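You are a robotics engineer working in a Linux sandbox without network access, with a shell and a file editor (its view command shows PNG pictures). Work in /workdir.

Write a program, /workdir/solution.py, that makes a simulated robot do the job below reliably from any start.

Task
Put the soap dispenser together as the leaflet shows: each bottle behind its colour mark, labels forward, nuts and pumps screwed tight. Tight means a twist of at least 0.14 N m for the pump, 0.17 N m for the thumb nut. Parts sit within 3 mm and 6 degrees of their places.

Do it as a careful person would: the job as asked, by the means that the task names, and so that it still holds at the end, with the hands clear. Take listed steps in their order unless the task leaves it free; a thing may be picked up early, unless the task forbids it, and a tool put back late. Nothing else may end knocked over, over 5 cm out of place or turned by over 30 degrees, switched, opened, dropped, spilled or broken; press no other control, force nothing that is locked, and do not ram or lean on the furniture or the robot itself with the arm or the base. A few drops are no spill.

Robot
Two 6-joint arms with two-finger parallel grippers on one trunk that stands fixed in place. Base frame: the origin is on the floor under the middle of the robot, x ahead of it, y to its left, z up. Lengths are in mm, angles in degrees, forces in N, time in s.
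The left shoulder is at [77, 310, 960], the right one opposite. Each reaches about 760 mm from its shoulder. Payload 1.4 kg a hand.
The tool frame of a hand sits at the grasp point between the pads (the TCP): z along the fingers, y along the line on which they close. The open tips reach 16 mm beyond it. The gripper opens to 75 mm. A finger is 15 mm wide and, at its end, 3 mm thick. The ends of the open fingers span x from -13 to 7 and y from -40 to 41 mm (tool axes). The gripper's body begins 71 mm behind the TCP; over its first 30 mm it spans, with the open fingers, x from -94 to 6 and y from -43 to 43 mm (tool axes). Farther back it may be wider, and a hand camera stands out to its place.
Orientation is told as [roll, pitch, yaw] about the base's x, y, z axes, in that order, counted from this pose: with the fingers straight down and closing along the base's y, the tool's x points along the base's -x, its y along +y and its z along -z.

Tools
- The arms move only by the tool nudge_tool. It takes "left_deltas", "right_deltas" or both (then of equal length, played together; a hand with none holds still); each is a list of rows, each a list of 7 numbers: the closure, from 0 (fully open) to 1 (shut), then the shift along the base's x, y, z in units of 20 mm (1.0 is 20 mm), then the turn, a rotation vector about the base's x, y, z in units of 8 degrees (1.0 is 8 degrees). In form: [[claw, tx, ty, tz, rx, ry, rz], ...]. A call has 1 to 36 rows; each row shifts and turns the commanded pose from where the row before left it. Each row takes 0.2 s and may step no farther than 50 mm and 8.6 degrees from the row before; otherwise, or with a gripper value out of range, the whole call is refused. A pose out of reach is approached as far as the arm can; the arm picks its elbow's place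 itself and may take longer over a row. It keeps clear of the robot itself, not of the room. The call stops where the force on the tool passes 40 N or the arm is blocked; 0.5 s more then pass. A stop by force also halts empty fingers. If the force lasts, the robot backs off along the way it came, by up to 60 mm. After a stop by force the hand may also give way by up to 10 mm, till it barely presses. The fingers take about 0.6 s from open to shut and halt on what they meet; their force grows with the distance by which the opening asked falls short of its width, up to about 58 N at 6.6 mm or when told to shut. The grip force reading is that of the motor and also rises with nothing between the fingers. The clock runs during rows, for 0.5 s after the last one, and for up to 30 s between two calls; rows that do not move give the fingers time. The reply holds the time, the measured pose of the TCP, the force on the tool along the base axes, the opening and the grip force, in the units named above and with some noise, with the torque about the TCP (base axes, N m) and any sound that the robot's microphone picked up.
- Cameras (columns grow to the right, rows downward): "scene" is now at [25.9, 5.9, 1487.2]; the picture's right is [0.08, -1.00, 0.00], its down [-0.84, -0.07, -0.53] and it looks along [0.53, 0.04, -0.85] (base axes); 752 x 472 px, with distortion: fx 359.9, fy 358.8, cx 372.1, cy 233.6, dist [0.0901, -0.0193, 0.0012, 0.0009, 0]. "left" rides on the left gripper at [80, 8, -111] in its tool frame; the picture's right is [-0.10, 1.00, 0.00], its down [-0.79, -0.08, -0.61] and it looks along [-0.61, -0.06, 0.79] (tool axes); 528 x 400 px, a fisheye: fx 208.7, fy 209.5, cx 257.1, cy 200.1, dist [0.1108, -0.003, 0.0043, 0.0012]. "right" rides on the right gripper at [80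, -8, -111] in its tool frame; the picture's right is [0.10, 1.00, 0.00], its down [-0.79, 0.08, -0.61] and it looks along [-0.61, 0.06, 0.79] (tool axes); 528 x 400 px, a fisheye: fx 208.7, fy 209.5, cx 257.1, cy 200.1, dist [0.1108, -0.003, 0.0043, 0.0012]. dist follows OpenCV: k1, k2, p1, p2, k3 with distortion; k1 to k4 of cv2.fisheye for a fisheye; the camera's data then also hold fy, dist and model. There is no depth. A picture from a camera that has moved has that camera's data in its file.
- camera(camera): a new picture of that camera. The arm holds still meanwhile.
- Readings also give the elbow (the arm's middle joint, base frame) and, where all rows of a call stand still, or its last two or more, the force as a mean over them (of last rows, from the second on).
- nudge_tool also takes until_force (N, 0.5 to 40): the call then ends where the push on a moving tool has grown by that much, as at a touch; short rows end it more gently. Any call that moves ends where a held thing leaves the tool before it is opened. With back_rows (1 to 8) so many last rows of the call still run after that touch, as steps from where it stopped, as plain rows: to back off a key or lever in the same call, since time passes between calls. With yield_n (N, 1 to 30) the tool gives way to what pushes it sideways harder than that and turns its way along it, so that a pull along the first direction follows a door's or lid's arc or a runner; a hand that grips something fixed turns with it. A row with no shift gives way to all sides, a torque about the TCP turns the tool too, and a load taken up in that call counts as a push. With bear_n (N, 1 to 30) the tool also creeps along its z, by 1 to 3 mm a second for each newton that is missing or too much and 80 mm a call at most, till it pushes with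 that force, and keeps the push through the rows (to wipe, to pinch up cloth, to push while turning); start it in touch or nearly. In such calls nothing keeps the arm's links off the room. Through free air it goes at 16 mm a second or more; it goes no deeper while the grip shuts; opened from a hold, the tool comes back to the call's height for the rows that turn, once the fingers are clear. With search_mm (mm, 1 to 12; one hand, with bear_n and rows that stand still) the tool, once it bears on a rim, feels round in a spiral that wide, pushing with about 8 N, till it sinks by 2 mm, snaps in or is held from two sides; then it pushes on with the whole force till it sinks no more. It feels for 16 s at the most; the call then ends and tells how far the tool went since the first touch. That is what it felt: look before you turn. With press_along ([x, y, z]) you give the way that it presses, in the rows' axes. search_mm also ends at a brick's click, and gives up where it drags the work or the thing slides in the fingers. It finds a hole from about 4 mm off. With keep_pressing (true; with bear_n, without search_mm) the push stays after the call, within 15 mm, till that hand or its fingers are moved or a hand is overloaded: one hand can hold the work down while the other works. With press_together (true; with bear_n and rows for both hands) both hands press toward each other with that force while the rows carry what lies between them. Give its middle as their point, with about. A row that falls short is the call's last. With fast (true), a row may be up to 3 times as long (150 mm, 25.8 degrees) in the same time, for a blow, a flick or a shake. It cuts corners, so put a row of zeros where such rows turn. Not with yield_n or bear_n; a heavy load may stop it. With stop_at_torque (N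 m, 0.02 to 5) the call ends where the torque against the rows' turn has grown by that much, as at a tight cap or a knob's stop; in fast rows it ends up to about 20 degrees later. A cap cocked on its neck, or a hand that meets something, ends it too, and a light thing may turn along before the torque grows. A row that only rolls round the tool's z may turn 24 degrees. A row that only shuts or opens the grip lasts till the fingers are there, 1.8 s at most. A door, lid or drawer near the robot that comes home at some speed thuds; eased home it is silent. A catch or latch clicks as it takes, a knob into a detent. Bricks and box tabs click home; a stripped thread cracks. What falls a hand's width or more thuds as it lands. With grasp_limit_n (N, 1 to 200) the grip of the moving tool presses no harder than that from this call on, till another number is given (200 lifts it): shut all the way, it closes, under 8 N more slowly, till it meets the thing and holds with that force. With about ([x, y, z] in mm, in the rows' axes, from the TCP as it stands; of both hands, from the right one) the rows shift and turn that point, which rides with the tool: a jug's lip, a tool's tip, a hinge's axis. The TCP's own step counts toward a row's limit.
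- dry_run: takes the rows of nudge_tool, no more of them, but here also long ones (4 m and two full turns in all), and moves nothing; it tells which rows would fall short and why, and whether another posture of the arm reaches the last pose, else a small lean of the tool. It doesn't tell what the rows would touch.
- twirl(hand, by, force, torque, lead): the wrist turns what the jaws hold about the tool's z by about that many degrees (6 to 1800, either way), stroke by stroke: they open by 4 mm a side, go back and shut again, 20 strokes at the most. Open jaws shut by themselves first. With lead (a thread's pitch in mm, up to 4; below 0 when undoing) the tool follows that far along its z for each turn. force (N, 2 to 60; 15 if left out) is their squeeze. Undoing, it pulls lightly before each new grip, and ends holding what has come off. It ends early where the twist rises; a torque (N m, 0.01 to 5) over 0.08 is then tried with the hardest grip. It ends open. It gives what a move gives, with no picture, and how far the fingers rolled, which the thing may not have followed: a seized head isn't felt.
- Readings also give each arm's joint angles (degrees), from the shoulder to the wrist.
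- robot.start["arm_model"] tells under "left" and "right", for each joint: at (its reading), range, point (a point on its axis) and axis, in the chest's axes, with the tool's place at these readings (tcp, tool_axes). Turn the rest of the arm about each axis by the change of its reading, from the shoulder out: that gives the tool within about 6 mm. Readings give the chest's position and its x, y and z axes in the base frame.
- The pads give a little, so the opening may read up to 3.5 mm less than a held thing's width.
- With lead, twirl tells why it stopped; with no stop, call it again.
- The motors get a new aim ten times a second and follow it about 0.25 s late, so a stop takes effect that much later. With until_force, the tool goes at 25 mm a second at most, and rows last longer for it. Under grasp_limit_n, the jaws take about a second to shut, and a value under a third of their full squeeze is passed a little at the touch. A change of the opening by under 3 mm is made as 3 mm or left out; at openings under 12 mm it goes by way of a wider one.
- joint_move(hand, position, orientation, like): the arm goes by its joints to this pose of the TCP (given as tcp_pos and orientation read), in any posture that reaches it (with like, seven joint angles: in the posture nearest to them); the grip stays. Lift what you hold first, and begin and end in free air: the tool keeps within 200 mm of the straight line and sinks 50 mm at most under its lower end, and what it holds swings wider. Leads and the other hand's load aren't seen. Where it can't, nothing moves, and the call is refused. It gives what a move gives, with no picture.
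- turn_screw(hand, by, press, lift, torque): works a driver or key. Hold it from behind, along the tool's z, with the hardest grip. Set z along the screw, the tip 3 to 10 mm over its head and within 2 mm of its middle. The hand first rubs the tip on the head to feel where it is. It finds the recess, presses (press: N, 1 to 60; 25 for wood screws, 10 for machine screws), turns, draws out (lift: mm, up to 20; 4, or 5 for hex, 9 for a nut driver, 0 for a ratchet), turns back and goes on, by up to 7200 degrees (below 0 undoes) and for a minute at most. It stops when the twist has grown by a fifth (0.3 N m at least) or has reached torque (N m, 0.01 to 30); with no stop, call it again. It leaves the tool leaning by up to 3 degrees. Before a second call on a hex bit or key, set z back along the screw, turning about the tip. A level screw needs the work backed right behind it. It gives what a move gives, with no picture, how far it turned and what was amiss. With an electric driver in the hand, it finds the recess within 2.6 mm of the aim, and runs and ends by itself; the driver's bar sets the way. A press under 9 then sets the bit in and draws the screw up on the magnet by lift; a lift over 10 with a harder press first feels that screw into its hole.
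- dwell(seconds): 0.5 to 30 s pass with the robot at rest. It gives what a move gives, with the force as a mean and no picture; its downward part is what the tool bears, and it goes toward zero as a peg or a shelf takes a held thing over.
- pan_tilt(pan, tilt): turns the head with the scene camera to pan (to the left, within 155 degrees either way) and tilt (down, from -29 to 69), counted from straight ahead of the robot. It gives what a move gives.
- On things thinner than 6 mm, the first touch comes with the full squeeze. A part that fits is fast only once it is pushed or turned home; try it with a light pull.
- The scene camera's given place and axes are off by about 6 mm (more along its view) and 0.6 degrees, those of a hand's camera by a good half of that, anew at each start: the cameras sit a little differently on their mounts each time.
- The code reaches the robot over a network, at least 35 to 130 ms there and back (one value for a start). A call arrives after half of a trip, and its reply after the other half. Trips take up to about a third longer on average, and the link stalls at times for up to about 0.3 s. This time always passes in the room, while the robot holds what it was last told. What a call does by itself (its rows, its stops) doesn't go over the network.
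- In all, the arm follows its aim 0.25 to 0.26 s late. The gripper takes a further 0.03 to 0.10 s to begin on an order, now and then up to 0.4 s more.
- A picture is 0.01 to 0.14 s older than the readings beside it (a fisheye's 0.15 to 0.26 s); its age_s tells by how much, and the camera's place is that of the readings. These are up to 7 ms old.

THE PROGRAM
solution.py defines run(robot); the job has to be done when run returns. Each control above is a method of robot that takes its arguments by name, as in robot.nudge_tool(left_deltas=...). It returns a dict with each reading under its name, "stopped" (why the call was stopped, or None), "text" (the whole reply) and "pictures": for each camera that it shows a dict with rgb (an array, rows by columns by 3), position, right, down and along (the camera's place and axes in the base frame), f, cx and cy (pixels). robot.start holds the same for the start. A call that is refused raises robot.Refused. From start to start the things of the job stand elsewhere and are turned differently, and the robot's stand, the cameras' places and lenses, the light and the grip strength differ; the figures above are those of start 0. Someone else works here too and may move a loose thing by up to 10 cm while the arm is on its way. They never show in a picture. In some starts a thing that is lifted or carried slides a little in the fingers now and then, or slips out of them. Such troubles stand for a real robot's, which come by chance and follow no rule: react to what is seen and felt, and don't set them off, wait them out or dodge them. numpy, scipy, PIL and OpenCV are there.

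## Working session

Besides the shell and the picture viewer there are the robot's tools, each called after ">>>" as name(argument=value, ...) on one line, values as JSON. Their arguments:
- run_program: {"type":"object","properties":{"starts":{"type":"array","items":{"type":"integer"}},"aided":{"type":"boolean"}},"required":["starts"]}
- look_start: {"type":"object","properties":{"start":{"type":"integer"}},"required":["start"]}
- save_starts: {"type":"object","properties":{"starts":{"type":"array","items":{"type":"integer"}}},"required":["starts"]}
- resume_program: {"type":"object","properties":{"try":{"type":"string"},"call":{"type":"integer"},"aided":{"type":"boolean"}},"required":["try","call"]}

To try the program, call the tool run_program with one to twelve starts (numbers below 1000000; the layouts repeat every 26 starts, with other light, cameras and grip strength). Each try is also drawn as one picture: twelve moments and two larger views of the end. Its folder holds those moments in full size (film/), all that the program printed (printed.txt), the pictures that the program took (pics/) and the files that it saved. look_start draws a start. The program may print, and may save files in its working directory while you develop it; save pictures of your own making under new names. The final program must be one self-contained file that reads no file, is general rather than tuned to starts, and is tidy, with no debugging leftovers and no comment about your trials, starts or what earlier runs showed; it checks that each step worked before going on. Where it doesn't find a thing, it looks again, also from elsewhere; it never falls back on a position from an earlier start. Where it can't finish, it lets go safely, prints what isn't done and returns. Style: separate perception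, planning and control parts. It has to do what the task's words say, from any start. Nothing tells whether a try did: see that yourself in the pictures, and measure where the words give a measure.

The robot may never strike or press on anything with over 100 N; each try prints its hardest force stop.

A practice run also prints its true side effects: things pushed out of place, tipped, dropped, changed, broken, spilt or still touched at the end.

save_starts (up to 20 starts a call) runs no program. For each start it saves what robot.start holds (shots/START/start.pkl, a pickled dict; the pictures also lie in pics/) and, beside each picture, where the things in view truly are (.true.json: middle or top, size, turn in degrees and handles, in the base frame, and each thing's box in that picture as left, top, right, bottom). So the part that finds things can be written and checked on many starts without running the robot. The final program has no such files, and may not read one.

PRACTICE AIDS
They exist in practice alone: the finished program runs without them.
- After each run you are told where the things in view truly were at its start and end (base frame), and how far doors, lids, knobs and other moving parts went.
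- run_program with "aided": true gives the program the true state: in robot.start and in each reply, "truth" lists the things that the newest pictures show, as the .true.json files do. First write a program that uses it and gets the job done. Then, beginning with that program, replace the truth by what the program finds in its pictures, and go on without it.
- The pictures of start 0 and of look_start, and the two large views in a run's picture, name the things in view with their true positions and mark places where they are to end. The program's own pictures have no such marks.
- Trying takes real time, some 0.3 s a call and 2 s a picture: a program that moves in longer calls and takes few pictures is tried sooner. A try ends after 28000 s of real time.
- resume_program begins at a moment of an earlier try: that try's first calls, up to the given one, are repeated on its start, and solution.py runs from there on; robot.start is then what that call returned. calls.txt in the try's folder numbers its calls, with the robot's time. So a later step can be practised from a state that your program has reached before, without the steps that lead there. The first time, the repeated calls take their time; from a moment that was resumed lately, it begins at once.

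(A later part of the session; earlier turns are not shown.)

```bash
cd /workdir && cat src/m3_vision.py src/m4_world.py
```

```text
# ==================================================================================================
# Perception: pictures
# ==================================================================================================

GAMMA = 2.2
CLEAR_EDGE = 0.035        # the contrast at which an edge counts by half
PAINTS = {                # ranges of log brightness against the picture's median, log red / green, log blue / green
    "orange": ((-9, 0.6, -9), (9, 9, -1.0)), "green": ((-9, -9, -9), (9, -0.4, -0.5)),
    "white": ((-0.6, -0.2, -0.55), (9, 0.35, 0.1)), "grey": ((-1.2, -0.3, -0.32), (9, 0.28, 0.2)),
    "brass": ((-1.5, -0.15, -9), (9, 0.95, -0.6)), "black": ((-99, -9, -9), (-0.8, 9, 9))}
Outline = namedtuple("Outline", "points pixels normals weights share")


def picture_pose(picture):
    u, _, v = np.linalg.svd(np.array([picture["right"], picture["down"], picture["along"]], float).T)
    return frame(u @ v, picture["position"])


class View:
    """One picture with its lens, its edges and the pose that its camera is believed to have."""

    def __init__(self, picture, camera):
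        self.camera, self.pose = camera, picture_pose(picture)
        self.focal = np.array([picture["f"], picture["fy"]])
        self.centre = np.array([picture["cx"], picture["cy"]])
        self.lens, self.fisheye = [float(k) for k in picture["dist"]], picture["model"] == "fisheye"
        self.light = cv2.GaussianBlur((picture["rgb"].astype(np.float32) / 255) ** GAMMA, (0, 0), 0.6)
        self.valid = np.zeros(self.light.shape[:2], np.uint8)
        self.valid[3:-3, 3:-3] = 1
        if self.fisheye:
            rows, columns = np.indices(self.valid.shape)
            self.valid[np.hypot(columns - self.centre[0], rows - self.centre[1]) > 1.25 * self.focal[0]] = 0
        self.free = self.valid.copy()
        red, green, blue = cv2.split(self.light)
        grey = (red + green + blue) / 3
        self.middle = np.median(grey[self.valid > 0])
        self.gain = 1 / GAMMA / self.middle / (cv2.GaussianBlur(grey, (0, 0), 1) / self.middle + 0.08) ** 0.77
        channels = np.dstack([grey, 1.2 * (red - blue), 1.6 * green - 0.8 * (red + blue)])
        self.slopes = [cv2.Sobel(channels, cv2.CV_32F, *way, ksize=3) / 8 for way in ((1, 0), (0, 1))]
        red, green, blue = cv2.split(self.light + 0.01 * self.middle)
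        self.tones = np.log(np.dstack([grey / self.middle + 0.01, red / green, blue / green]))
        self._edge_maps = {}

    def cover(self, fingers):
        """Blind the view where the gripper is; the fingers' corners are given in the base frame."""
        hand = np.zeros_like(self.free)
        for corners in fingers:
            corners = np.insert(corners, 4, 1.6 * corners[4] - 0.6 * corners[5], 0)
            shares = np.linspace(0, 1, 4)[None, :, None]
            rim = corners[:, None] * (1 - shares) + np.roll(corners, -1, 0)[:, None] * shares
            cv2.fillPoly(hand, [np.rint(self.project(rim.reshape(-1, 3))).astype(np.int32)], 1)
        hand[int(min(self.project(corners[3])[1] for corners in fingers)) - 2:] = 1
        self.free = self.valid & (1 - cv2.dilate(hand, np.ones((7, 7), np.uint8)))

    def through_lens(self, points):
        """Pixels of points in the camera's own frame."""
        x, y, z = points[..., 0], points[..., 1], points[..., 2]
        k = self.lens
        if self.fisheye:
            off = np.sqrt(x * x + y * y) + 1e-9
            angle = np.arctan2(off, z)
            s = angle * angle
            scale = angle * (1 + s * (k[0] + s * (k[1] + s * (k[2] + s * k[3])))) / off
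            x, y = x * scale, y * scale
        else:
            x, y = x / np.maximum(z, 1e-3), y / np.maximum(z, 1e-3)
            s = np.minimum(x * x + y * y, 4)
            scale = 1 + s * (k[0] + s * (k[1] + s * k[4]))
            x, y = (x * scale + 2 * k[2] * x * y + k[3] * (s + 2 * x * x),
                    y * scale + 2 * k[3] * x * y + k[2] * (s + 2 * y * y))
        return np.stack([x, y], -1) * self.focal + self.centre

    def project(self, points):
        return self.through_lens((points - self.pose[:3, 3]) @ self.pose[:3, :3])

    def pixel_size(self, point):
        return length(point - self.pose[:3, 3]) / self.focal[0]

    def index(self, pixels):
        rows, columns = self.valid.shape
        return (np.clip(pixels[..., 1] + 0.5, 0, rows - 1).astype(int),
                np.clip(pixels[..., 0] + 0.5, 0, columns - 1).astype(int))

    @staticmethod
    def sample(image, pixels, order=cv2.INTER_LINEAR):
        return cv2.remap(image, pixels.astype(np.float32), None, order)

    def paint_share(self, paint, points):
        """The share of these points (the last but one index) that show a paint; unseen ones count by half."""
        at, (low, high) = self.index(self.project(points)), PAINTS[paint]
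        return np.where(self.free[at], ((self.tones[at] > low) & (self.tones[at] < high)).all(-1), 0.5).mean(-1)

    def unhidden(self, points, others):
        shown = np.ones(len(points), bool)
        for shape, pose in others:
            into = inverse(pose)
            shown &= ~shape.hides(carry(into, self.pose[:3, 3]), carry(into, points))
        return shown

    def outline(self, shape, pose, others=(), region=None):
        """A part's visible edge samples (points in its own frame), with the share of it in sight."""
        local, tangents, weights = shape.edges(carry(inverse(pose), self.pose[:3, 3]))
        points = carry(pose, local)
        pixels = self.project(points)
        along = (self.project(points + 0.1 * tangents @ pose[:3, :3].T) - pixels) / 0.1
        stretch = length(along) + 1e-12
        keep = stretch * self.pixel_size(points) > 0.25
        weights = weights * np.minimum(1, stretch * shape.spacing / 2.5)
        whole = weights[keep].sum() + 1e-9
        keep &= (self.free if region is None else region)[self.index(pixels)] > 0
        keep &= (points - self.pose[:3, 3]) @ self.pose[:3, 2] > 0
        keep[keep] = self.unhidden(points[keep], others)
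        normals = along[:, ::-1] * (-1, 1) / stretch[:, None]
        return Outline(local[keep], pixels[keep], normals[keep], weights[keep], weights[keep].sum() / whole)

    def edges_near(self, outline, reach, region):
        """For each sample, the offsets and strengths of the four best edges across it."""
        steps = np.arange(-reach - 1, reach + 1.01, 0.5)
        normals = outline.normals[:, None]
        tangents = normals[..., ::-1] * (1, -1)
        pixels = outline.pixels[:, None] + steps[:, None] * normals
        gx, gy = (sum(self.sample(slope, pixels + aside * tangents, cv2.INTER_CUBIC) for aside in (-1, 0, 1)) / 3
                  for slope in self.slopes)
        across = length(gx * normals[..., :1] + gy * normals[..., 1:])
        along = length(gx * tangents[..., :1] + gy * tangents[..., 1:])[:, 1:-1]
        before, here, after, pixels = across[:, :-2], across[:, 1:-1], across[:, 2:], pixels[:, 1:-1]
        peak = (here > before) & (here >= after) & (region[self.index(pixels)] > 0)
        offsets = steps[1:-1] + peak * 0.25 * (before - after) / np.minimum(before - 2 * here + after, -1e-9)
        contrast = np.maximum(here - 1.2 * along, 0) * self.sample(self.gain, pixels)
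        strengths = peak * contrast ** 2 / (contrast ** 2 + CLEAR_EDGE ** 2)
        best = np.argsort(-strengths, 1)[:, :4]
        return np.take_along_axis(offsets, best, 1), np.take_along_axis(strengths, best, 1)

    def edge_maps(self, spread):
        """For twelve directions, how much an edge within so many pixels stands out from the clutter."""
        if spread not in self._edge_maps:
            maps, (gx, gy) = [], self.slopes
            disc = cv2.getStructuringElement(cv2.MORPH_ELLIPSE, (2 * spread + 1,) * 2)
            for angle in np.arange(12) * np.pi / 12:
                c, s = np.float32(np.cos(angle)), np.float32(np.sin(angle))
                contrast = np.maximum(length(gx * c + gy * s) - 2 * length(gy * c - gx * s), 0) * self.gain
                strength = contrast ** 2 / (contrast ** 2 + CLEAR_EDGE ** 2) * self.free
                strength = cv2.GaussianBlur(cv2.dilate(strength, disc), (0, 0), 0.5 + 0.4 * spread)
                maps.append((strength - 0.6 * cv2.blur(strength, (6 * spread + 9,) * 2)) * self.free)
            self._edge_maps[spread] = np.array(maps)
        return self._edge_maps[spread]

    def edge_score(self, pixels, normals, weights, spread):
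        """How well each of many placings (the first index of pixels) of an outline meets edges."""
        directions = np.rint(np.arctan2(normals[:, 1], normals[:, 0]) / np.pi * 12).astype(int) % 12
        return self.edge_maps(spread)[(directions, *self.index(pixels))] @ weights / weights.sum()

    def pixel_slopes(self, points, normals):
        """Pixels moved along each normal for a millimetre along each base axis."""
        ahead, behind = (self.project(points[:, None] + step * AXES) for step in (0.05, -0.05))
        return ((ahead - behind) * normals[:, None]).sum(2) / 0.1

    def aimed(self, points, normals, weights, span):
        """The camera pose, within so many degrees of the believed one, that best puts points on edges."""
        local = carry(inverse(self.pose), points)
        ahead = local.mean(0) / length(local.mean(0))
        right = np.cross(AXES[1], ahead) / length(np.cross(AXES[1], ahead))
        steps = np.arange(-np.ceil(span / 0.7), span / 0.7 + 1) * 0.7
        swings = np.array([rotation(a * right + b * np.cross(ahead, right)) for a in steps for b in steps])
        trials = []
        for closer in (-12, 0, 12) if span > 4 else (0,):
            for roll in (-5, -2.5, 0, 2.5, 5) if span > 4 else (0,):
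                turns = swings @ rotation(roll * ahead)
                scores = self.edge_score(self.through_lens((local - closer * ahead) @ turns), normals, weights, 2)
                trials.append((scores.max(), frame(turns[scores.argmax()], closer * ahead)))
        return self.pose @ max(trials, key=lambda trial: trial[0])[1]


# ==================================================================================================
# Perception: where everything is
# ==================================================================================================

# Means and spreads of an arm's errors. Five rows go by joint: offset, sag per N m, backlash, scale
# error per 50 degrees, and a rest that changes with posture. The last is the pose of its mounting.
ARM_MEANS = np.array([[0, 0, 0, 0, 0, 0], [0, 0.1, -0.05, 0.3, 0.5, -1.0],
                      [-0.16, -0.07, -0.04, -0.07, -0.15, -0.21], [0, -0.3, 0, 0, 0, -0.07],
                      [0, 0, 0, 0, 0, 0], [0, -1.5, -1.5, 0, -1.0, 0]])
ARM_SPREADS = np.array([[1.0, 1.2, 1.5, 2.0, 2.0, 2.0], [0, 0.15, 0.25, 0.6, 1.2, 0.6],
                        [0.04, 0.04, 0.04, 0.04, 0.04, 0.05], [0.15, 0.5, 0.3, 0.5, 0.6, 0.1],
                        [0.07, 0.07, 0.09, 0.12, 0.14, 0.14], [9, 3, 3, 0.25, 0.3, 0.3]])
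MID_POSTURE = np.array([0, 15, 100, 55, 0, 0])
HAND_CAMERA_SPREAD = (3.5, 2.5, 3.5, 0.35, 0.35, 0.35)
SCENE_CAMERA_SPREAD = (6, 6, 10, 0.6, 0.6, 0.6)
DOUBTFUL = 0.3            # an outline that meets edges less than this is left out of a fit

Node = namedtuple("Node", "parent home slots")
Match = namedtuple("Match", "quality share weakest")


def spread_on_plane(shift, yaw):
    return np.array([shift, shift, 0, 0, 0, yaw], float)


def turn_columns(points, axes):
    """The twists (about the base origin) of one degree round each of these axes."""
    return np.vstack([np.cross(points, axes).T * DEGREE, axes.T])


def offset_frame(home, offset):
    return frame(rotation(offset[3:]) @ home[:3, :3], home[:3, 3] + offset[:3])


class World:
    """A tree of frames whose errors share one Kalman filter.

    The roots are the base (None) and the two tools ("left", "right"). A part hangs on the base,
    on the holder once it is fitted, or on a tool while it is held.
    """

    def __init__(self, start):
        self.state, self.covariance = np.zeros(0), np.zeros((0, 0))
        self.nodes, self.shapes = {}, {}
        self.arm_slots, self.joints, self.play, self.openings = {}, {}, {}, {}
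        for hand in SIDE:
            self.arm_slots[hand] = self._allot(36)
            self._reset(self.arm_slots[hand], ARM_MEANS.ravel(), ARM_SPREADS.ravel())
            tool = read_pose(start, hand)
            self.joints[hand], self.play[hand] = joints_at(hand, tool), np.zeros(6)
            self.openings[hand] = start[hand + "_gripper_width"]
            mount = inverse(tool) @ picture_pose(start["pictures"][hand])
            self.put(hand + " camera", mount, HAND_CAMERA_SPREAD, hand)
            self.put(hand + " fingers", frame(), np.zeros(6), hand)

    def copy(self):
        other = copy.copy(self)
        other.__dict__ = {name: value.copy() for name, value in self.__dict__.items()}
        return other

    def _allot(self, count):
        self.state, self.covariance = np.pad(self.state, (0, count)), np.pad(self.covariance, (0, count))
        return np.arange(len(self.state) - count, len(self.state))

    def _reset(self, slots, values, spreads):
        self.state[slots] = values
        self.covariance[slots] = self.covariance[:, slots] = 0
        self.covariance[slots, slots] = np.square(spreads)

    # ---- frames

    def put(self, name, pose, spread, parent=None, shape=None):
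        """Believe anew that a thing has this pose in its parent's frame."""
        slots = self.nodes[name].slots if name in self.nodes else self._allot(6)
        self.nodes[name] = Node(parent, pose, slots)
        self._reset(slots, 0, spread)
        if shape is not None:
            self.shapes[name] = shape

    def loosen(self, name, spread):
        slots = self.nodes[name].slots
        self.covariance[slots, slots] += np.square(spread)

    def forget(self, name):
        self.shapes.pop(name, None)

    def parent(self, name):
        return self.nodes[name].parent

    def held(self, hand):
        return next((name for name in self.shapes if self.parent(name) == hand), None)

    def pose(self, name, within=None):
        if within is not None:
            return inverse(self.pose(within)) @ self.pose(name)
        if name is None:
            return frame()
        if name in SIDE:
            return self.true_links(name, self.joints[name], self.play[name])[-1] @ TOOL
        node = self.nodes[name]
        return self.pose(node.parent) @ offset_frame(node.home, self.state[node.slots])

    def jacobian(self, name):
        """The twist of a frame, about the base origin, for a unit of each state."""
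        if name is None:
            return np.zeros((6, len(self.state)))
        if name in SIDE:
            J, slots = self.jacobian(None), self.arm_slots[name]
            joints, play = self.joints[name], self.play[name]
            columns = turn_columns(*joint_axes(self.true_links(name, joints, play)))
            J[:, slots[:30]] = np.hstack([columns * row for row in self._factors(name, joints, play)])
            J[:, slots[30:]] = np.hstack([np.eye(6, 3), turn_columns(shoulder(name), AXES)])
            return J
        node = self.nodes[name]
        J, axes = self.jacobian(node.parent), self.pose(node.parent)[:3, :3]
        J[:3, node.slots[:3]] = axes
        J[:, node.slots[3:]] = turn_columns(self.pose(name)[:3, 3], axes.T)
        return J

    def relative_jacobian(self, name, other, point):
        J = self.jacobian(name) - self.jacobian(other)
        J[:3] += np.cross(J[3:].T, point).T * DEGREE
        return J

    def doubt(self, name, other):
        """Standard deviations of one frame's pose against another's, along and about the base axes."""
        J = self.relative_jacobian(name, other, self.pose(name)[:3, 3])
        return np.sqrt(np.maximum(np.diag(J @ self.covariance @ J.T), 0))

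    # ---- arms

    @staticmethod
    def _factors(hand, joints, play):
        return np.array([np.ones(6), weight_torques(link_frames(hand, joints)), play,
                         (joints - MID_POSTURE) / 50, np.ones(6)])

    def _joint_errors(self, hand, joints, play):
        return (self.state[self.arm_slots[hand][:30]].reshape(5, 6) * self._factors(hand, joints, play)).sum(0)

    def _mounting(self, hand):
        home = moved(*shoulder(hand))
        return offset_frame(home, self.state[self.arm_slots[hand][30:]]) @ inverse(home)

    def true_links(self, hand, joints, play):
        mounting = self._mounting(hand)
        return [mounting @ T for T in link_frames(hand, joints + self._joint_errors(hand, joints, play))]

    def motor_joints(self, hand, pose, play=np.zeros(6)):
        """The joint readings at which the tool truly has this pose."""
        joints = true = joints_at(hand, inverse(self._mounting(hand)) @ pose)
        for _ in range(3):
            joints = true - self._joint_errors(hand, joints, play)
        return joints

    def arm_moved(self, hand, joints, play, opening):
        travel = length(joints - self.joints[hand]) + 2 * length(play - self.play[hand])
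        kept, slots = np.exp(-travel / 40), self.arm_slots[hand][24:30]
        self.state[slots] *= kept
        self.covariance[slots] *= kept
        self.covariance[:, slots] *= kept
        self.covariance[slots, slots] += (1 - kept ** 2) * ARM_SPREADS[4] ** 2
        self.joints[hand], self.play[hand], self.openings[hand] = joints, play, opening

    # ---- pictures

    def view(self, picture, camera):
        view = View(picture, camera + " camera")
        if camera not in SIDE and (view.camera not in self.nodes
                                   or abs(self.nodes[view.camera].home - view.pose)[:3, :3].max() > 0.01):
            self.put(view.camera, view.pose, SCENE_CAMERA_SPREAD)
        view.pose = self.pose(view.camera)
        if camera in SIDE:
            self._fit(view, {camera + " fingers": finger_shape(camera, self.openings[camera])}, region=view.valid)
            view.cover([carry(self.pose(camera), corners) for corners in finger_corners(camera, self.openings[camera])])
        return view

    def solids(self, *without):
        return [(shape, self.pose(name)) for name, shape in self.shapes.items() if name not in without]

    def observe(self, view, without=()):
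        """Learn from a picture. Returns how well each thing in it matched, and how much of it showed."""
        view.pose = self.pose(view.camera)
        shapes = {name: shape for name, shape in self.shapes.items()
                  if name not in without and view.outline(shape, self.pose(name)).weights.sum() > 4}
        return self._fit(view, shapes, guess=self._first_guess(view, shapes))

    def adjust(self, view, name):
        """Fit one thing, which is nearly where it is believed to be."""
        return self._fit(view, {name: self.shapes[name]}).get(name, Match(0.0, 0.0, 0.0))

    def _first_guess(self, view, shapes):
        """Where the camera's aim is too uncertain for a local fit, search for it."""
        names = [name for name in shapes if self.parent(name) not in SIDE]
        if not names:
            return None
        span = min(self.doubt(name, view.camera)[:3].max() / view.pixel_size(self.pose(name)[:3, 3])
                   for name in names) / view.focal[0] / DEGREE * 3
        outlines = [view.outline(shapes[name], self.pose(name), self.solids(name)) for name in names]
        points = np.vstack([carry(self.pose(name), o.points) for name, o in zip(names, outlines)])
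        if span < 1.2 or len(points) < 40:
            return None
        some = slice(None, None, 1 + len(points) // 400)
        aimed = view.aimed(points[some], np.vstack([o.normals for o in outlines])[some],
                           np.concatenate([o.weights for o in outlines])[some], min(span, 9))
        change, middle = view.pose @ inverse(aimed), points.mean(0)
        J = np.mean([self.relative_jacobian(name, view.camera, middle) for name in names], 0)
        spread = J @ self.covariance @ J.T + np.diag([1, 1, 1, 1.5, 1.5, 1.5]) ** 2
        twist = np.r_[carry(change, middle) - middle, turn_vector(change)]
        return self.state + self.covariance @ J.T @ np.linalg.solve(spread, twist)

    def _fit(self, view, shapes, guess=None, region=None):
        """An iterated Kalman update on the outlines' distances from edges, from coarse to fine."""
        region = view.free if region is None else region
        prior, covariance, matches = self.state, self.covariance, {}
        self.state = prior if guess is None else guess
        for blur in (4, 2.5, 1.5, 1, 0.7):
            view.pose = self.pose(view.camera)
            outlines = {name: view.outline(shape, self.pose(name), self.solids(name) if name in self.shapes else (),
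                                           region) for name, shape in shapes.items()}
            outlines = {name: o for name, o in outlines.items() if len(o.points) > 5}
            edges = {name: view.edges_near(o, int(np.ceil(2.5 * blur)), region) for name, o in outlines.items()}
            for _ in range(3 if outlines else 0):
                view.pose = self.pose(view.camera)
                size = 6 * len(outlines)
                J, information, pull = np.zeros((size, len(prior))), np.zeros((size, size)), np.zeros(size)
                for i, (name, outline) in enumerate(outlines.items()):
                    at, pose = slice(6 * i, 6 * i + 6), self.pose(name)
                    J[at] = self.relative_jacobian(name, view.camera, pose[:3, 3])
                    information[at, at], pull[at], matches[name] = edge_evidence(view, pose, outline, *edges[name], blur)
                gain = self.covariance @ J.T @ np.linalg.inv(np.eye(size) + information @ J @ self.covariance @ J.T)
                self.state = prior + gain @ (pull + information @ J @ (self.state - prior))
                covariance = self.covariance - gain @ information @ J @ self.covariance
        self.covariance = (covariance + covariance.T) / 2
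        view.pose = self.pose(view.camera)
        return matches


def edge_evidence(view, pose, outline, offsets, strengths, blur):
    """What the edges near an outline say of a part's twist: information, pull, and the match's quality."""
    points = carry(pose, outline.points)
    offsets = offsets - ((view.project(points) - outline.pixels) * outline.normals).sum(1)[:, None]
    votes = strengths * np.exp(-0.5 * (offsets / blur) ** 2)
    total = votes.sum(1)
    weights = outline.weights * total / (total + 0.15)
    quality = weights.sum() / outline.weights.sum()
    met, whole = (outline.normals.T * w @ outline.normals + 0.01 * np.eye(2) for w in (weights, outline.weights))
    match = Match(quality, outline.share, np.linalg.eigvals(np.linalg.solve(whole, met)).real.min())
    weights = weights / (1 + blur ** 2) * (quality > DOUBTFUL)
    slopes = view.pixel_slopes(points, outline.normals)
    rows = np.hstack([slopes, np.cross(points - pose[:3, 3], slopes) * DEGREE])
    information = rows.T @ (rows * weights[:, None])
    pull = 1.3 * rows.T @ (weights * (votes * offsets).sum(1) / (total + 1e-9))
    # The model's own errors do not average out over the samples: they set a floor, most of all in depth.
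    middle = points.mean(0)
    sight, size = middle - view.pose[:3, 3], length(points - middle).mean() + 2
    floor = 0.2 * view.pixel_size(middle)
    noise = np.diag([floor] * 3 + [floor / size / DEGREE] * 3) ** 2
    noise[:3, :3] += np.outer(sight, sight) * (0.8 * floor / size) ** 2
    damping = np.linalg.inv(np.eye(6) + information @ noise)
    return damping @ information, damping @ pull, match
```

```bash
cd /workdir && cat src/m5_finder.py src/m6_plan.py
```

```text
# ==================================================================================================
# Perception: finding things and reading labels
# ==================================================================================================

FOUND = 0.5               # the least rating at which a thing counts as found
IN_PLACE = 0.36           # a thing whose outline matches less than this in some direction has gone
WORK_AREA = ((180, -460), (660, 680))
LABEL_LINES = grid(np.linspace(-13, 13, 14), [-BOTTLE_HALF], [51.0, 57.7, 64.5])   # above, on and below the bold text
Sighting = namedtuple("Sighting", "rating pose")


def scan(view, shape, poses, shifts, spread=2, painted=True):
    """Try an outline at each pose with each shift. Returns each pose's best sighting, the best first."""
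    sightings, everywhere = [], np.ones_like(view.free)
    for pose in poses:
        tried, paint = shifts, 0
        if painted:
            paint = view.paint_share(shape.paint, carry(pose, shape.patches) + shifts[:, None])
            tried, paint = shifts[paint > 0.55], paint[paint > 0.55]
        outline = view.outline(shape, pose, region=everywhere) if len(tried) else None
        if outline and len(outline.points) > 5:
            some = slice(None, None, 1 + len(outline.points) // 130)
            pixels = view.project(carry(pose, outline.points[some]) + tried[:, None])
            scores = view.edge_score(pixels, outline.normals[some], outline.weights[some], spread) + 0.2 * paint
            sightings.append(Sighting(scores.max(), moved(*tried[scores.argmax()]) @ pose))
    return sorted(sightings, key=lambda sighting: -sighting.rating)


def alike(shape, a, b, shift, turn):
    return length(a[:3, 3] - b[:3, 3]) < shift and abs(wrap(heading(a) - heading(b), shape.period)) < turn


def ground(world, point):
    """The height of the board or the table under a point."""
    for name in world.shapes:
        if name.endswith("board") and (abs(carry(inverse(world.pose(name)), point)[:2]) - BOARD[:2]).max() < 8:
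            return TABLE + BOARD[2]
    return TABLE


def upright_sightings(world, view, shape, area, height):
    """Search an area (its two corners) for an upright thing. Without a height, it stands on the ground."""
    low, high = np.array(area, float)
    step, size = 3 * view.pixel_size(np.r_[(low + high) / 2, TABLE + 40]), length(shape.rows[:, :2]).max()
    counts = np.ceil((high - low) / min(14 * step, 2 * size)).astype(int)
    half = (high - low) / counts / 2
    tiles = grid(*(np.linspace(a + h, b - h, count) for a, b, h, count in zip(low, high, half, counts)))
    shifts = grid(*(np.linspace(-h, h, 2 + int(2 * h / step)) for h in half), [0])
    yaw_step = min(15.0, 1.7 * step / size / DEGREE)
    yaws = np.linspace(0, shape.period, int(np.ceil(shape.period / yaw_step)), endpoint=False)
    poses = [upright(x, y, height or ground(world, (x, y, TABLE)), yaw) for x, y in tiles for yaw in yaws]
    sightings = scan(view, shape, poses, shifts)
    if height:
        return sightings
    return [Sighting(rating, grounded(world, view, pose)) for rating, pose in sightings[:200]]


def grounded(world, view, pose):
    """A pose slid along its line of sight to the height of the ground."""
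    ray = pose[:3, 3] - view.pose[:3, 3]
    return moved(*ray * (ground(world, pose[:3, 3]) - pose[2, 3]) / ray[2]) @ pose


def is_vacant(world, name, pose):
    """Whether no other thing of some height is known to stand where this pose would put a thing."""
    if name.endswith("board"):
        others = [other for other in world.shapes if other.endswith("board") and other != name]
        return all(length(world.pose(other)[:2, 3] - pose[:2, 3]) > 2 * BOARD[0] for other in others)
    patches = carry(pose, world.shapes[name].patches)
    return all(shape.gap(carry(inverse(other), patches)).mean() > 2 for shape, other in world.solids(name))


def find(world, view, name, shape, area, heights, refuted):
    """Look for a thing in an area of a picture, and believe the best sighting. Returns whether there was one.

    Poses at which a closer look did not show it come last.
    """
    view.pose = world.pose(view.camera)
    searched = world.copy()
    searched.shapes[name] = shape
    poses = []
    for height in heights:
        distinct = []
        for _, pose in upright_sightings(world, view, shape, area, height):
            if not any(alike(shape, pose, other, 14, 25) for other in distinct) and is_vacant(searched, name, pose):
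                distinct.append(pose)
                if len(distinct) == 6:
                    break
        poses += distinct
    best = Sighting(0.0, None)
    for pose in poses:
        trial = world.copy()
        trial.put(name, pose, spread_on_plane(8, 6 if shape.period > 1 else 0), None, shape)
        quality, share, _ = trial.adjust(view, name)
        paint = view.paint_share(shape.paint, carry(trial.pose(name), shape.patches))
        rating = quality * min(1.0, 0.4 + share) * min(1.0, 0.3 + paint)
        if rating > FOUND:
            rating *= 0.5 ** any(alike(shape, trial.pose(name), other, 12, 15) for other in refuted)
            best = max(best, Sighting(rating, trial.pose(name)), key=lambda sighting: sighting.rating)
    if best.pose is not None:
        world.put(name, best.pose, spread_on_plane(10, 6 if shape.period > 1 else 0), None, shape)
        world.adjust(view, name)
    view.pose = world.pose(view.camera)
    return best.pose is not None


def follow_slide(world, view, name):
    """Allow for a held part having slid or swung between the pads."""
    hand, shape = world.parent(name), world.shapes[name]
    tool, held = world.pose(hand), world.pose(name, hand)
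    poses = [tool @ about((0, 0, 9), turned(y=swing)) @ held for swing in np.arange(-24, 25, 3)]
    shifts = grid(np.arange(-12, 12.1, 1.5), [0], np.arange(-6, 15.1, 1.5)) @ tool[:3, :3].T
    now = scan(view, shape, [tool @ held], np.zeros((1, 3)), 1, False)
    best = scan(view, shape, poses, shifts, 1, False)
    if now and best[0].rating > now[0].rating + 0.08:
        world.put(name, inverse(tool) @ best[0].pose, (1.5, 0.5, 1.5, 1, 2.5, 1), hand)
    else:
        world.loosen(name, (0.5, 0.15, 0.5, 0.3, 1.0, 0.3))


def label_pixels(view, side, others):
    """Where a bottle's side would show its text, and at how many pixels a millimetre (0 if it is hidden)."""
    points = carry(side, LABEL_LINES)
    pixels = view.project(points)
    if (carry(inverse(side), view.pose[:3, 3])[1] > -BOTTLE_HALF - 10 or not view.free[view.index(pixels)].all()
            or not view.unhidden(points, others).all()):
        return None, 0.0
    pixels = pixels.reshape(-1, 3, 2)
    along, across = pixels[-1, 1] - pixels[0, 1], pixels[7, 2] - pixels[7, 0]
    return pixels, abs(np.linalg.det([along, across])) / max(length(along), 12) / 13.5


def label_evidence(world, view, name):
    """For each of a bottle's four sides, the log odds that this picture shows the label there."""
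    evidence = np.zeros(4)
    for k in range(4):
        pixels, sharpness = label_pixels(view, world.pose(name) @ turned(z=90 * k), world.solids(name))
        if sharpness > 0.2:
            tones = view.sample(view.tones[..., 0], pixels)
            contrast = np.sort((tones[:, 0] + tones[:, 2]) / 2 - tones[:, 1])[3:-3].mean()
            evidence[k] = np.clip((contrast - min(0.25, 0.65 * (sharpness - 0.1))) / 0.03, -5, 5)
    return evidence


def label_odds(evidence):
    odds = np.exp(evidence - evidence.max())
    return odds / odds.sum()


class Watch:
    """Takes the pictures, and keeps the world and what is known of the labels up to date."""

    def __init__(self, robot, world):
        self.robot, self.world = robot, world
        self.labels = {name: np.zeros(4) for name in MARKS}
        self.refuted, self.suspects = {name: [] for name in THINGS}, set()
        self.blanks = {hand: world.copy().view(robot.start["pictures"][hand], hand) for hand in SIDE}

    def picture(self, camera):
        return self.world.view(self.robot.camera(camera=camera)["pictures"][camera], camera)

    def imagine(self, hand, tool):
        """The view that a hand's camera would have from a tool pose."""
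        view = copy.copy(self.blanks[hand])
        view.pose = tool @ self.world.pose(hand + " camera", hand)
        return view

    def learn(self, view):
        """Learn from a picture. Returns the things that it confirms, and those that have gone from their places."""
        world = self.world
        before = world.state, world.covariance
        matches = world.observe(view)
        gone = [name for name, match in matches.items() if match.share > 0.3 and match.weakest < IN_PLACE]
        if gone:
            world.state, world.covariance = before
            world.observe(view, gone)
        confirmed = [name for name, match in matches.items() if match.share > 0.15 and match.weakest > 0.45]
        for name in MARKS.keys() & confirmed:
            weight = 0.5 if view.camera == "scene camera" else 1.0
            self.labels[name] = np.clip(self.labels[name] + weight * label_evidence(world, view, name), -8, 8)
        return confirmed, gone

    def see(self, hand, *expected):
        """Look with a hand's camera. The expected things must not have gone. Returns the things confirmed."""
        view, held = self.picture(hand), self.world.held(hand)
        if held:
            follow_slide(self.world, view, held)
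        confirmed, gone = self.learn(view)
        for name in expected:
            if name in gone:
                if self.world.parent(name) is None:
                    self.suspects.add(name)
                    self.refuted[name].append(self.world.pose(name))
                raise Trouble(f"the {name} is not where it was")
        return confirmed

    def search(self, view, name, area=WORK_AREA):
        """Find a thing anew."""
        world, (shape, heights) = self.world, THINGS[name]
        if not find(world, view, name, shape, area, heights, self.refuted[name]):
            return False
        if name in MARKS:
            self.labels[name] = np.zeros(4)
        if name in PUMPS and "pump board" in world.shapes:
            pose = upright(*world.pose(name)[:3, 3], heading(world.pose("pump board")))
            world.put(name, pose, spread_on_plane(6, 3))
            world.adjust(view, name)
        return True

    def survey(self):
        """Check everything with the head camera, and search for the things that are not where they were."""
        world, view = self.world, self.picture("scene")
        gone = self.suspects.union(self.learn(view)[1])
        for name in gone:
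            if world.parent(name) not in gone:
                world.forget(name)
        self.suspects.clear()
        for name in THINGS:
            if name not in world.shapes:
                self.search(view, name)
        self.learn(view)


# ==================================================================================================
# Planning: grasps, routes, views and the holder's place
# ==================================================================================================

FINGER_SECTIONS = ((16, -6, 2.5), (6, -14, 4), (-4, -23, 5.5), (-14, -32, 7), (-28, -44, 13),
                   (-44, -60, 20), (-62, -78, 25))        # z, least x and thickness of a finger
GOOD_CLEARANCE = 25.0
FULL_OPENING = 75.0
JAW_ROOM = 18.0           # how much wider than a part the fingers open for it

# How a kind of part is handled. A grip is a point and a yaw in the part's frame, and a lean to the
# side. The pads bear so far beyond the TCP. The hand lines up so far above the grip, lifts the part
# by so much, and opens so wide to let go.
Kind = namedtuple("Kind", "grips tilts pad width force above lift release")
KINDS = {
    "holder": Kind([((0, ROW - 27, 30), yaw, 0) for yaw in (0, 180)]
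                   + [((x, ROW, 30), yaw, 0) for x in (-PITCH / 2, PITCH / 2) for yaw in (90, 270)],
                   range(0, 31, 10), 8, 5.0, 200, 20, 22, 23),
    "bottle": Kind([((0, 0, 105), yaw, 0) for yaw in range(0, 360, 15)], range(0, 41, 8), 6, 21.6, 30, 28, 35, 40),
    "plate": Kind([((0, 0, 2), yaw, 0) for yaw in (0, 180)], range(0, 41, 5), 11, 42.0, 40, 16, 40, 55),
    "nut": Kind([((0, 0, 11.5), yaw, 0) for yaw in range(0, 360, 30)], range(0, 41, 10), 9, 24.0, 40, 18, 40, 42),
    "pump": Kind([((0, 0, 13), yaw, 0) for yaw in (90, 270, 75, 105, 255, 285)], range(10, 46, 5),
                 10, 29.6, 35, 25, 72, 46),
    "pan": Kind([((0, 0, 11), yaw, side) for side in (0, -16, 16) for yaw in (0, 180)], range(-10, 31, 10),
                11, 40.0, 25, 22, 40, 48)}

# A screwed part's pitch, and its height in the holder when tight. It is turned by a grip so far up,
# in steps no larger than the chunk near the end. For the way back the open hand rises by so much.
Thread = namedtuple("Thread", "pitch seat grip pad tilts chunk rise")
THREADS = {"nut": Thread(1.0, POST_TOP + PLATE[2], 11.5, 9, (0, 10, 20), 18, 0),
           "pump": Thread(3.3, 109.7, 15, 12, (10, 15, 20), 13, 38)}

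Way = namedtuple("Way", "seat poses cost")    # where a part is to end, and the poses that lead there
Plan = namedtuple("Plan", "hand grasp square way")    # the tool in the part's frame before and after the grip shuts
Strokes = namedtuple("Strokes", "hand tilt first last")


def kind_of(name):
    return KINDS[name.split()[-1]]


def hand_points(opening):
    """Points on the fingers, the gripper's body and the camera, in the tool frame."""
    fingers = [(x, side * (opening / 2 + out), z) for z, least, thick in FINGER_SECTIONS for side in (-1, 1)
               for x in np.linspace(least, 8, 2 + (8 - least) // 14)
               for out in (0, np.interp(x, (least, -6), (min(thick, 3 - z / 6), thick)) if least < -6 else thick)]
    return np.vstack([fingers, grid(np.linspace(-94, 6, 9), np.linspace(-45, 45, 7), [-71, -86, -101, -140]),
                      grid([30, 45, 60, 75, 90, 104], [-28, -14, 0, 14, 28], [-92, -135])])


def part_points(shape):
    return shape.rows[::1 + len(shape.rows) // 80, :3]


def clearance(points, solids):
    """The least distance of these points from the table and the things on it."""
    least = points[:, 2].min() - TABLE
    for shape, pose in solids:
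        local = carry(inverse(pose), points)
        low, high = shape.rows[:, :3].min(0) - GOOD_CLEARANCE, shape.rows[:, :3].max(0) + GOOD_CLEARANCE
        local = local[((local > low) & (local < high)).all(1)]
        if len(local):
            least = min(least, shape.gap(local).min())
    return least


def comfort(world, hand, tools, points, solids):
    """How well an arm can take these tool poses: 0 at best, minus infinity if out of reach or blocked."""
    room = 15.0
    for tool in tools:
        room = min(room, joint_room(world.motor_joints(hand, tool)))
        if room < 2:
            return -np.inf
    at_tips = points[:, 2] > -20
    body, tips = (clearance(np.vstack([carry(tool, some) for tool in tools]), solids)
                  for some in (points[~at_tips], points[at_tips]))
    if body < 1 or tips < -6:
        return -np.inf
    return room - 15 + min(body - 15, 0) + min(tips - 3, 0)


def grasp_pose(point, yaw, tilt, pad):
    """The tool pose that has its pads, so far beyond the TCP, on this point.

    The fingers close along y turned by the yaw. They tilt about that line, so the pads stay upright.
    """
    return upright(*point, yaw) @ turned(y=-tilt) @ DOWN @ moved(z=-pad)


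def choose_grasp(world, name, ways):
    """The hand, the grasp and the way that suit both the place where a part is and where it is to go."""
    kind, pose, solids, others = kind_of(name), world.pose(name), world.solids(), world.solids(name)
    taking, leaving = hand_points(kind.width + JAW_ROOM), hand_points(kind.release)
    ways = [way for way in ways if name == "holder"
            or clearance(carry(way.poses[0], part_points(world.shapes[name])), others) > 6]
    takes = []
    for hand in SIDE:
        for point, yaw, side in kind.grips:
            for tilt in kind.tilts:
                square = grasp_pose(point, yaw, tilt, kind.pad)
                grasp = about(point, turned(x=side)) @ square
                tools = [moved(z=z) @ pose @ grasp for z in (max(kind.lift, kind.above + 15), 0)]
                rating = comfort(world, hand, tools, taking, solids) - 0.15 * abs(tilt) - abs(side)
                takes.append((rating, hand, grasp, square))
    best, plan = -np.inf, None
    for rating, hand, grasp, square in sorted(takes, key=lambda take: -take[0]):
        for way in ways:
            if rating - way.cost > best + 1:
                total = rating - way.cost + comfort(world, hand, [T @ square for T in way.poses], leaving, others)
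                if total > best:
                    best, plan = total, Plan(hand, grasp, square, way)
    if plan is None:
        raise Trouble(f"no hand can take the {name} to its place")
    return plan


def choose_strokes(world, name):
    """The hand, tilt and range of yaws that give the longest strokes round a screwed part."""
    thread, others = THREADS[name.split()[-1]], world.solids(name)
    middle, points = world.pose(name)[:3, 3], hand_points(kind_of(name).release)
    heights = (middle[2] + thread.grip + max(thread.rise, 20), TABLE + thread.seat + thread.grip)
    best, strokes = 0.0, None
    for hand in SIDE:
        for tilt in thread.tilts:
            run = []
            for yaw in bearing(hand, middle) + np.arange(-130, 131, 5):
                tools = [grasp_pose((*middle[:2], z), yaw, tilt, thread.pad) for z in heights]
                run = run + [yaw] if comfort(world, hand, tools, points, others) > -22 else []
                if run and run[-1] - run[0] - 1.5 * tilt > best:
                    best, strokes = run[-1] - run[0] - 1.5 * tilt, Strokes(hand, tilt, run[-1], run[0])
    if strokes is None:
        raise Trouble(f"no hand can turn the {name}")
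    return strokes


def to_polar(hand, pose):
    """A tool pose as radius, bearing and height about the shoulder, and yaw against that bearing, pitch and roll."""
    R, way = pose @ DOWN, bearing(hand, pose[:3, 3])
    return np.array([length(pose[:2, 3] - shoulder(hand)[:2]), way, pose[2, 3], wrap(heading(R) - way),
                     -np.arcsin(R[2, 0]) / DEGREE, np.arctan2(R[2, 1], R[2, 2]) / DEGREE])


def from_polar(hand, polar):
    radius, way, z, yaw, pitch, roll = polar
    return (upright(*shoulder(hand)[:2], z, way) @ upright(radius, 0, 0, yaw)
            @ turned(y=pitch) @ turned(x=roll) @ DOWN)


def polar_line(a, b, step):
    span = max(length(np.r_[b[0] - a[0], (b[1] - a[1]) * 7, b[2] - a[2]]), 4 * abs(b[3:] - a[3:]).max())
    return [a + (b - a) * share for share in eased(1 + int(span / step))]


def parking_pose(hand):
    return from_polar(hand, (290, 62 * SIDE[hand], 985, 0, -12, 0))


def plan_route(world, hand, goal):
    """Tool poses, one for each row, that lead up from where the hand is, across, and down to the goal."""
    held, points = world.held(hand), hand_points(world.openings[hand])
    if held:
        points = np.vstack([points, carry(world.pose(held, hand), part_points(world.shapes[held]))])
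    solids = world.solids(held)
    ends = [to_polar(hand, world.pose(hand)), to_polar(hand, goal)]
    needed = min(1.5, joint_room(world.joints[hand]) - 1)

    def reachable(polar):
        return joint_room(world.motor_joints(hand, from_polar(hand, polar))) > needed

    def raised(polar, z):
        while polar[2] + 1 < z and reachable(polar + min(10, z - polar[2]) * np.eye(6)[2]):
            polar = polar + min(10, z - polar[2]) * np.eye(6)[2]
        return polar

    def rate(stops):
        line = stops[:1] + [polar for a, b in zip(stops, stops[1:]) for polar in polar_line(a, b, 14)]
        if not all(map(reachable, line[1:-1])):
            return -np.inf
        return clearance(np.vstack([carry(from_polar(hand, polar), points) for polar in line]), solids)

    lowest = max(ends[0][2], ends[1][2])
    levels = [(z, raised(ends[0], z), raised(ends[1], z)) for z in lowest + np.arange(0, max(20, 1030 - lowest), 20)]
    enough = min(GOOD_CLEARANCE, *(rate([end]) for end in levels[-1][1:])) - 2

    def choices():
        for _, a, b in levels:
            yield [a, b]
        chance = np.random.default_rng(0)
        for _ in range(600):
            z, a, b = levels[chance.integers(len(levels))]
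            middle = a + (b - a) * chance.uniform(0, 1, 6)
            middle += chance.uniform((-110, -15, 0, 0, -15, -15), (30, 15, 0, 0, 15, 15))
            middle[2] = z
            yield [a, middle, b]

    best, stops = -np.inf, None
    for count, choice in enumerate(choices()):
        rating = rate(choice)
        if rating > best + 1:
            best, stops = rating, choice
        if best > max(enough - count / 25, min(3, enough)):
            break
    if best < min(3, enough):
        raise Trouble(f"there is no clear way for the {hand} arm")
    stops = [ends[0], *stops, ends[1]]
    return [from_polar(hand, polar) for a, b in zip(stops, stops[1:]) if abs(a - b).max() > 0.01
            for polar in polar_line(a, b, 22)]


def viewing_pose(hand, point, tilt, spin):
    """A tool pose at this point, with the fingers tilted away from the shoulder and spun about their length."""
    return upright(*point, bearing(hand, point)) @ turned(y=-tilt) @ turned(z=spin) @ DOWN


def choose_view(watch, hand, place, worth):
    """The tool pose near a place whose view is worth most. It stays on the near side of the farthest part."""
    world = watch.world
    farthest = max(pose[0, 3] for _, pose in world.solids())
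    points = grid(place[0] + np.arange(-160, 81, 60), place[1] + np.arange(-140, 141, 70), [880, 940])
    tools = [viewing_pose(hand, point, tilt, spin) for point in points[points[:, 0] < farthest]
             for tilt in (0, 20) for spin in (0, -50, 50, -100, 100)]
    tools = [tool for tool in tools if joint_room(joints_at(hand, tool)) > 10]
    worths = np.array([worth(watch.imagine(hand, tool)) for tool in tools])
    for i in np.argsort(-worths, kind="stable"):
        if worths[i] > 0 and clearance(carry(tools[i], hand_points(FULL_OPENING)), world.solids()) > 22:
            return tools[i]
    return None


def spots(places, points):
    """Where points of the holder would lie for each of many places (x, y, yaw)."""
    cos, sin = np.cos(places[:, 2:] * DEGREE), np.sin(places[:, 2:] * DEGREE)
    x, y = np.transpose(points)
    return np.stack([places[:, :1] + cos * x - sin * y, places[:, 1:2] + sin * x + cos * y], -1)


def reach_margin(places):
    """By how much each place of the holder is within reach of both arms.

    The left arm has to turn upright over the necks and studs. The right arm has to reach them with
    its hand tilted, and it holds the plate best where that points at its shoulder.
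    """
    row = spots(places, grid([-POST, -PITCH, 0, PITCH, POST], [ROW]))
    rays = row - shoulder("right")[:2]
    left, right = length(row - shoulder("left")[:2]), length(rays)
    askew = abs(wrap(np.arctan2(rays[:, 2, 1], rays[:, 2, 0]) / DEGREE - places[:, 2], 180))
    return np.min([560 - right[:, 1:4].max(1), 590 - right.max(1), 595 - askew - right[:, 2],
                   450 - left[:, 1:4].max(1), 490 - left.max(1), left.min(1) - 220], 0)


def choose_holder_place(world):
    """The nearest pose of the holder that both arms reach well, on the free table between the boards."""
    pose = world.pose("holder")
    here = np.array([*pose[:2, 3], heading(pose)])
    rim = np.vstack([grid(np.linspace(-1, 1, 9), [-1, 1]), grid([-1, 1], [-0.5, 0, 0.5])]) * BASE[:2]
    others = [name for name in world.shapes if name != "holder" and world.parent(name) is None]

    def gaps(places):
        points = np.pad(spots(places, rim).reshape(-1, 2), ((0, 0), (0, 1)))
        each = [world.shapes[name].gap(carry(inverse(world.pose(name)), points) * (1, 1, 0) + (0, 0, 4))
                for name in others]
        return np.min(each, 0).reshape(len(places), -1).min(1)

    corners = [carry(world.pose(name), grid([-1, 1], [-1, 1], [0]) * BOARD)[:, :2] for name in others
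               if name.endswith("board")]
    hull = cv2.convexHull(np.vstack(corners + [spots(here[None], rim)[0]]).astype(np.float32))[:, 0]
    sides = np.roll(hull, -1, 0) - hull
    inward = sides[:, ::-1] * (-1, 1) / length(sides)[:, None]
    places = here + grid(np.arange(-200, 101, 10), np.arange(-140, 141, 10), np.arange(-90, 91, 6))
    effort = length(places[:, :2] - here[:2]) + 2 * abs(places[:, 2] - here[2])
    ratings = np.minimum(reach_margin(places), 15) - 0.03 * effort
    ratings[(spots(places, rim) @ inward.T - (hull * inward).sum(1)).min((1, 2)) < -15] = -np.inf
    tight = min(8, gaps(here[None])[0] - 2)
    for some in np.array_split(places[np.argsort(-ratings)[:np.isfinite(ratings).sum()]], 200):
        free = gaps(some) > 12
        for share in (0.2, 0.4, 0.6, 0.8):
            free &= gaps(here + (some - here) * share) > tight
        if free.any():
            x, y, yaw = some[free.argmax()]
            return upright(x, y, TABLE, yaw)
    return pose
```

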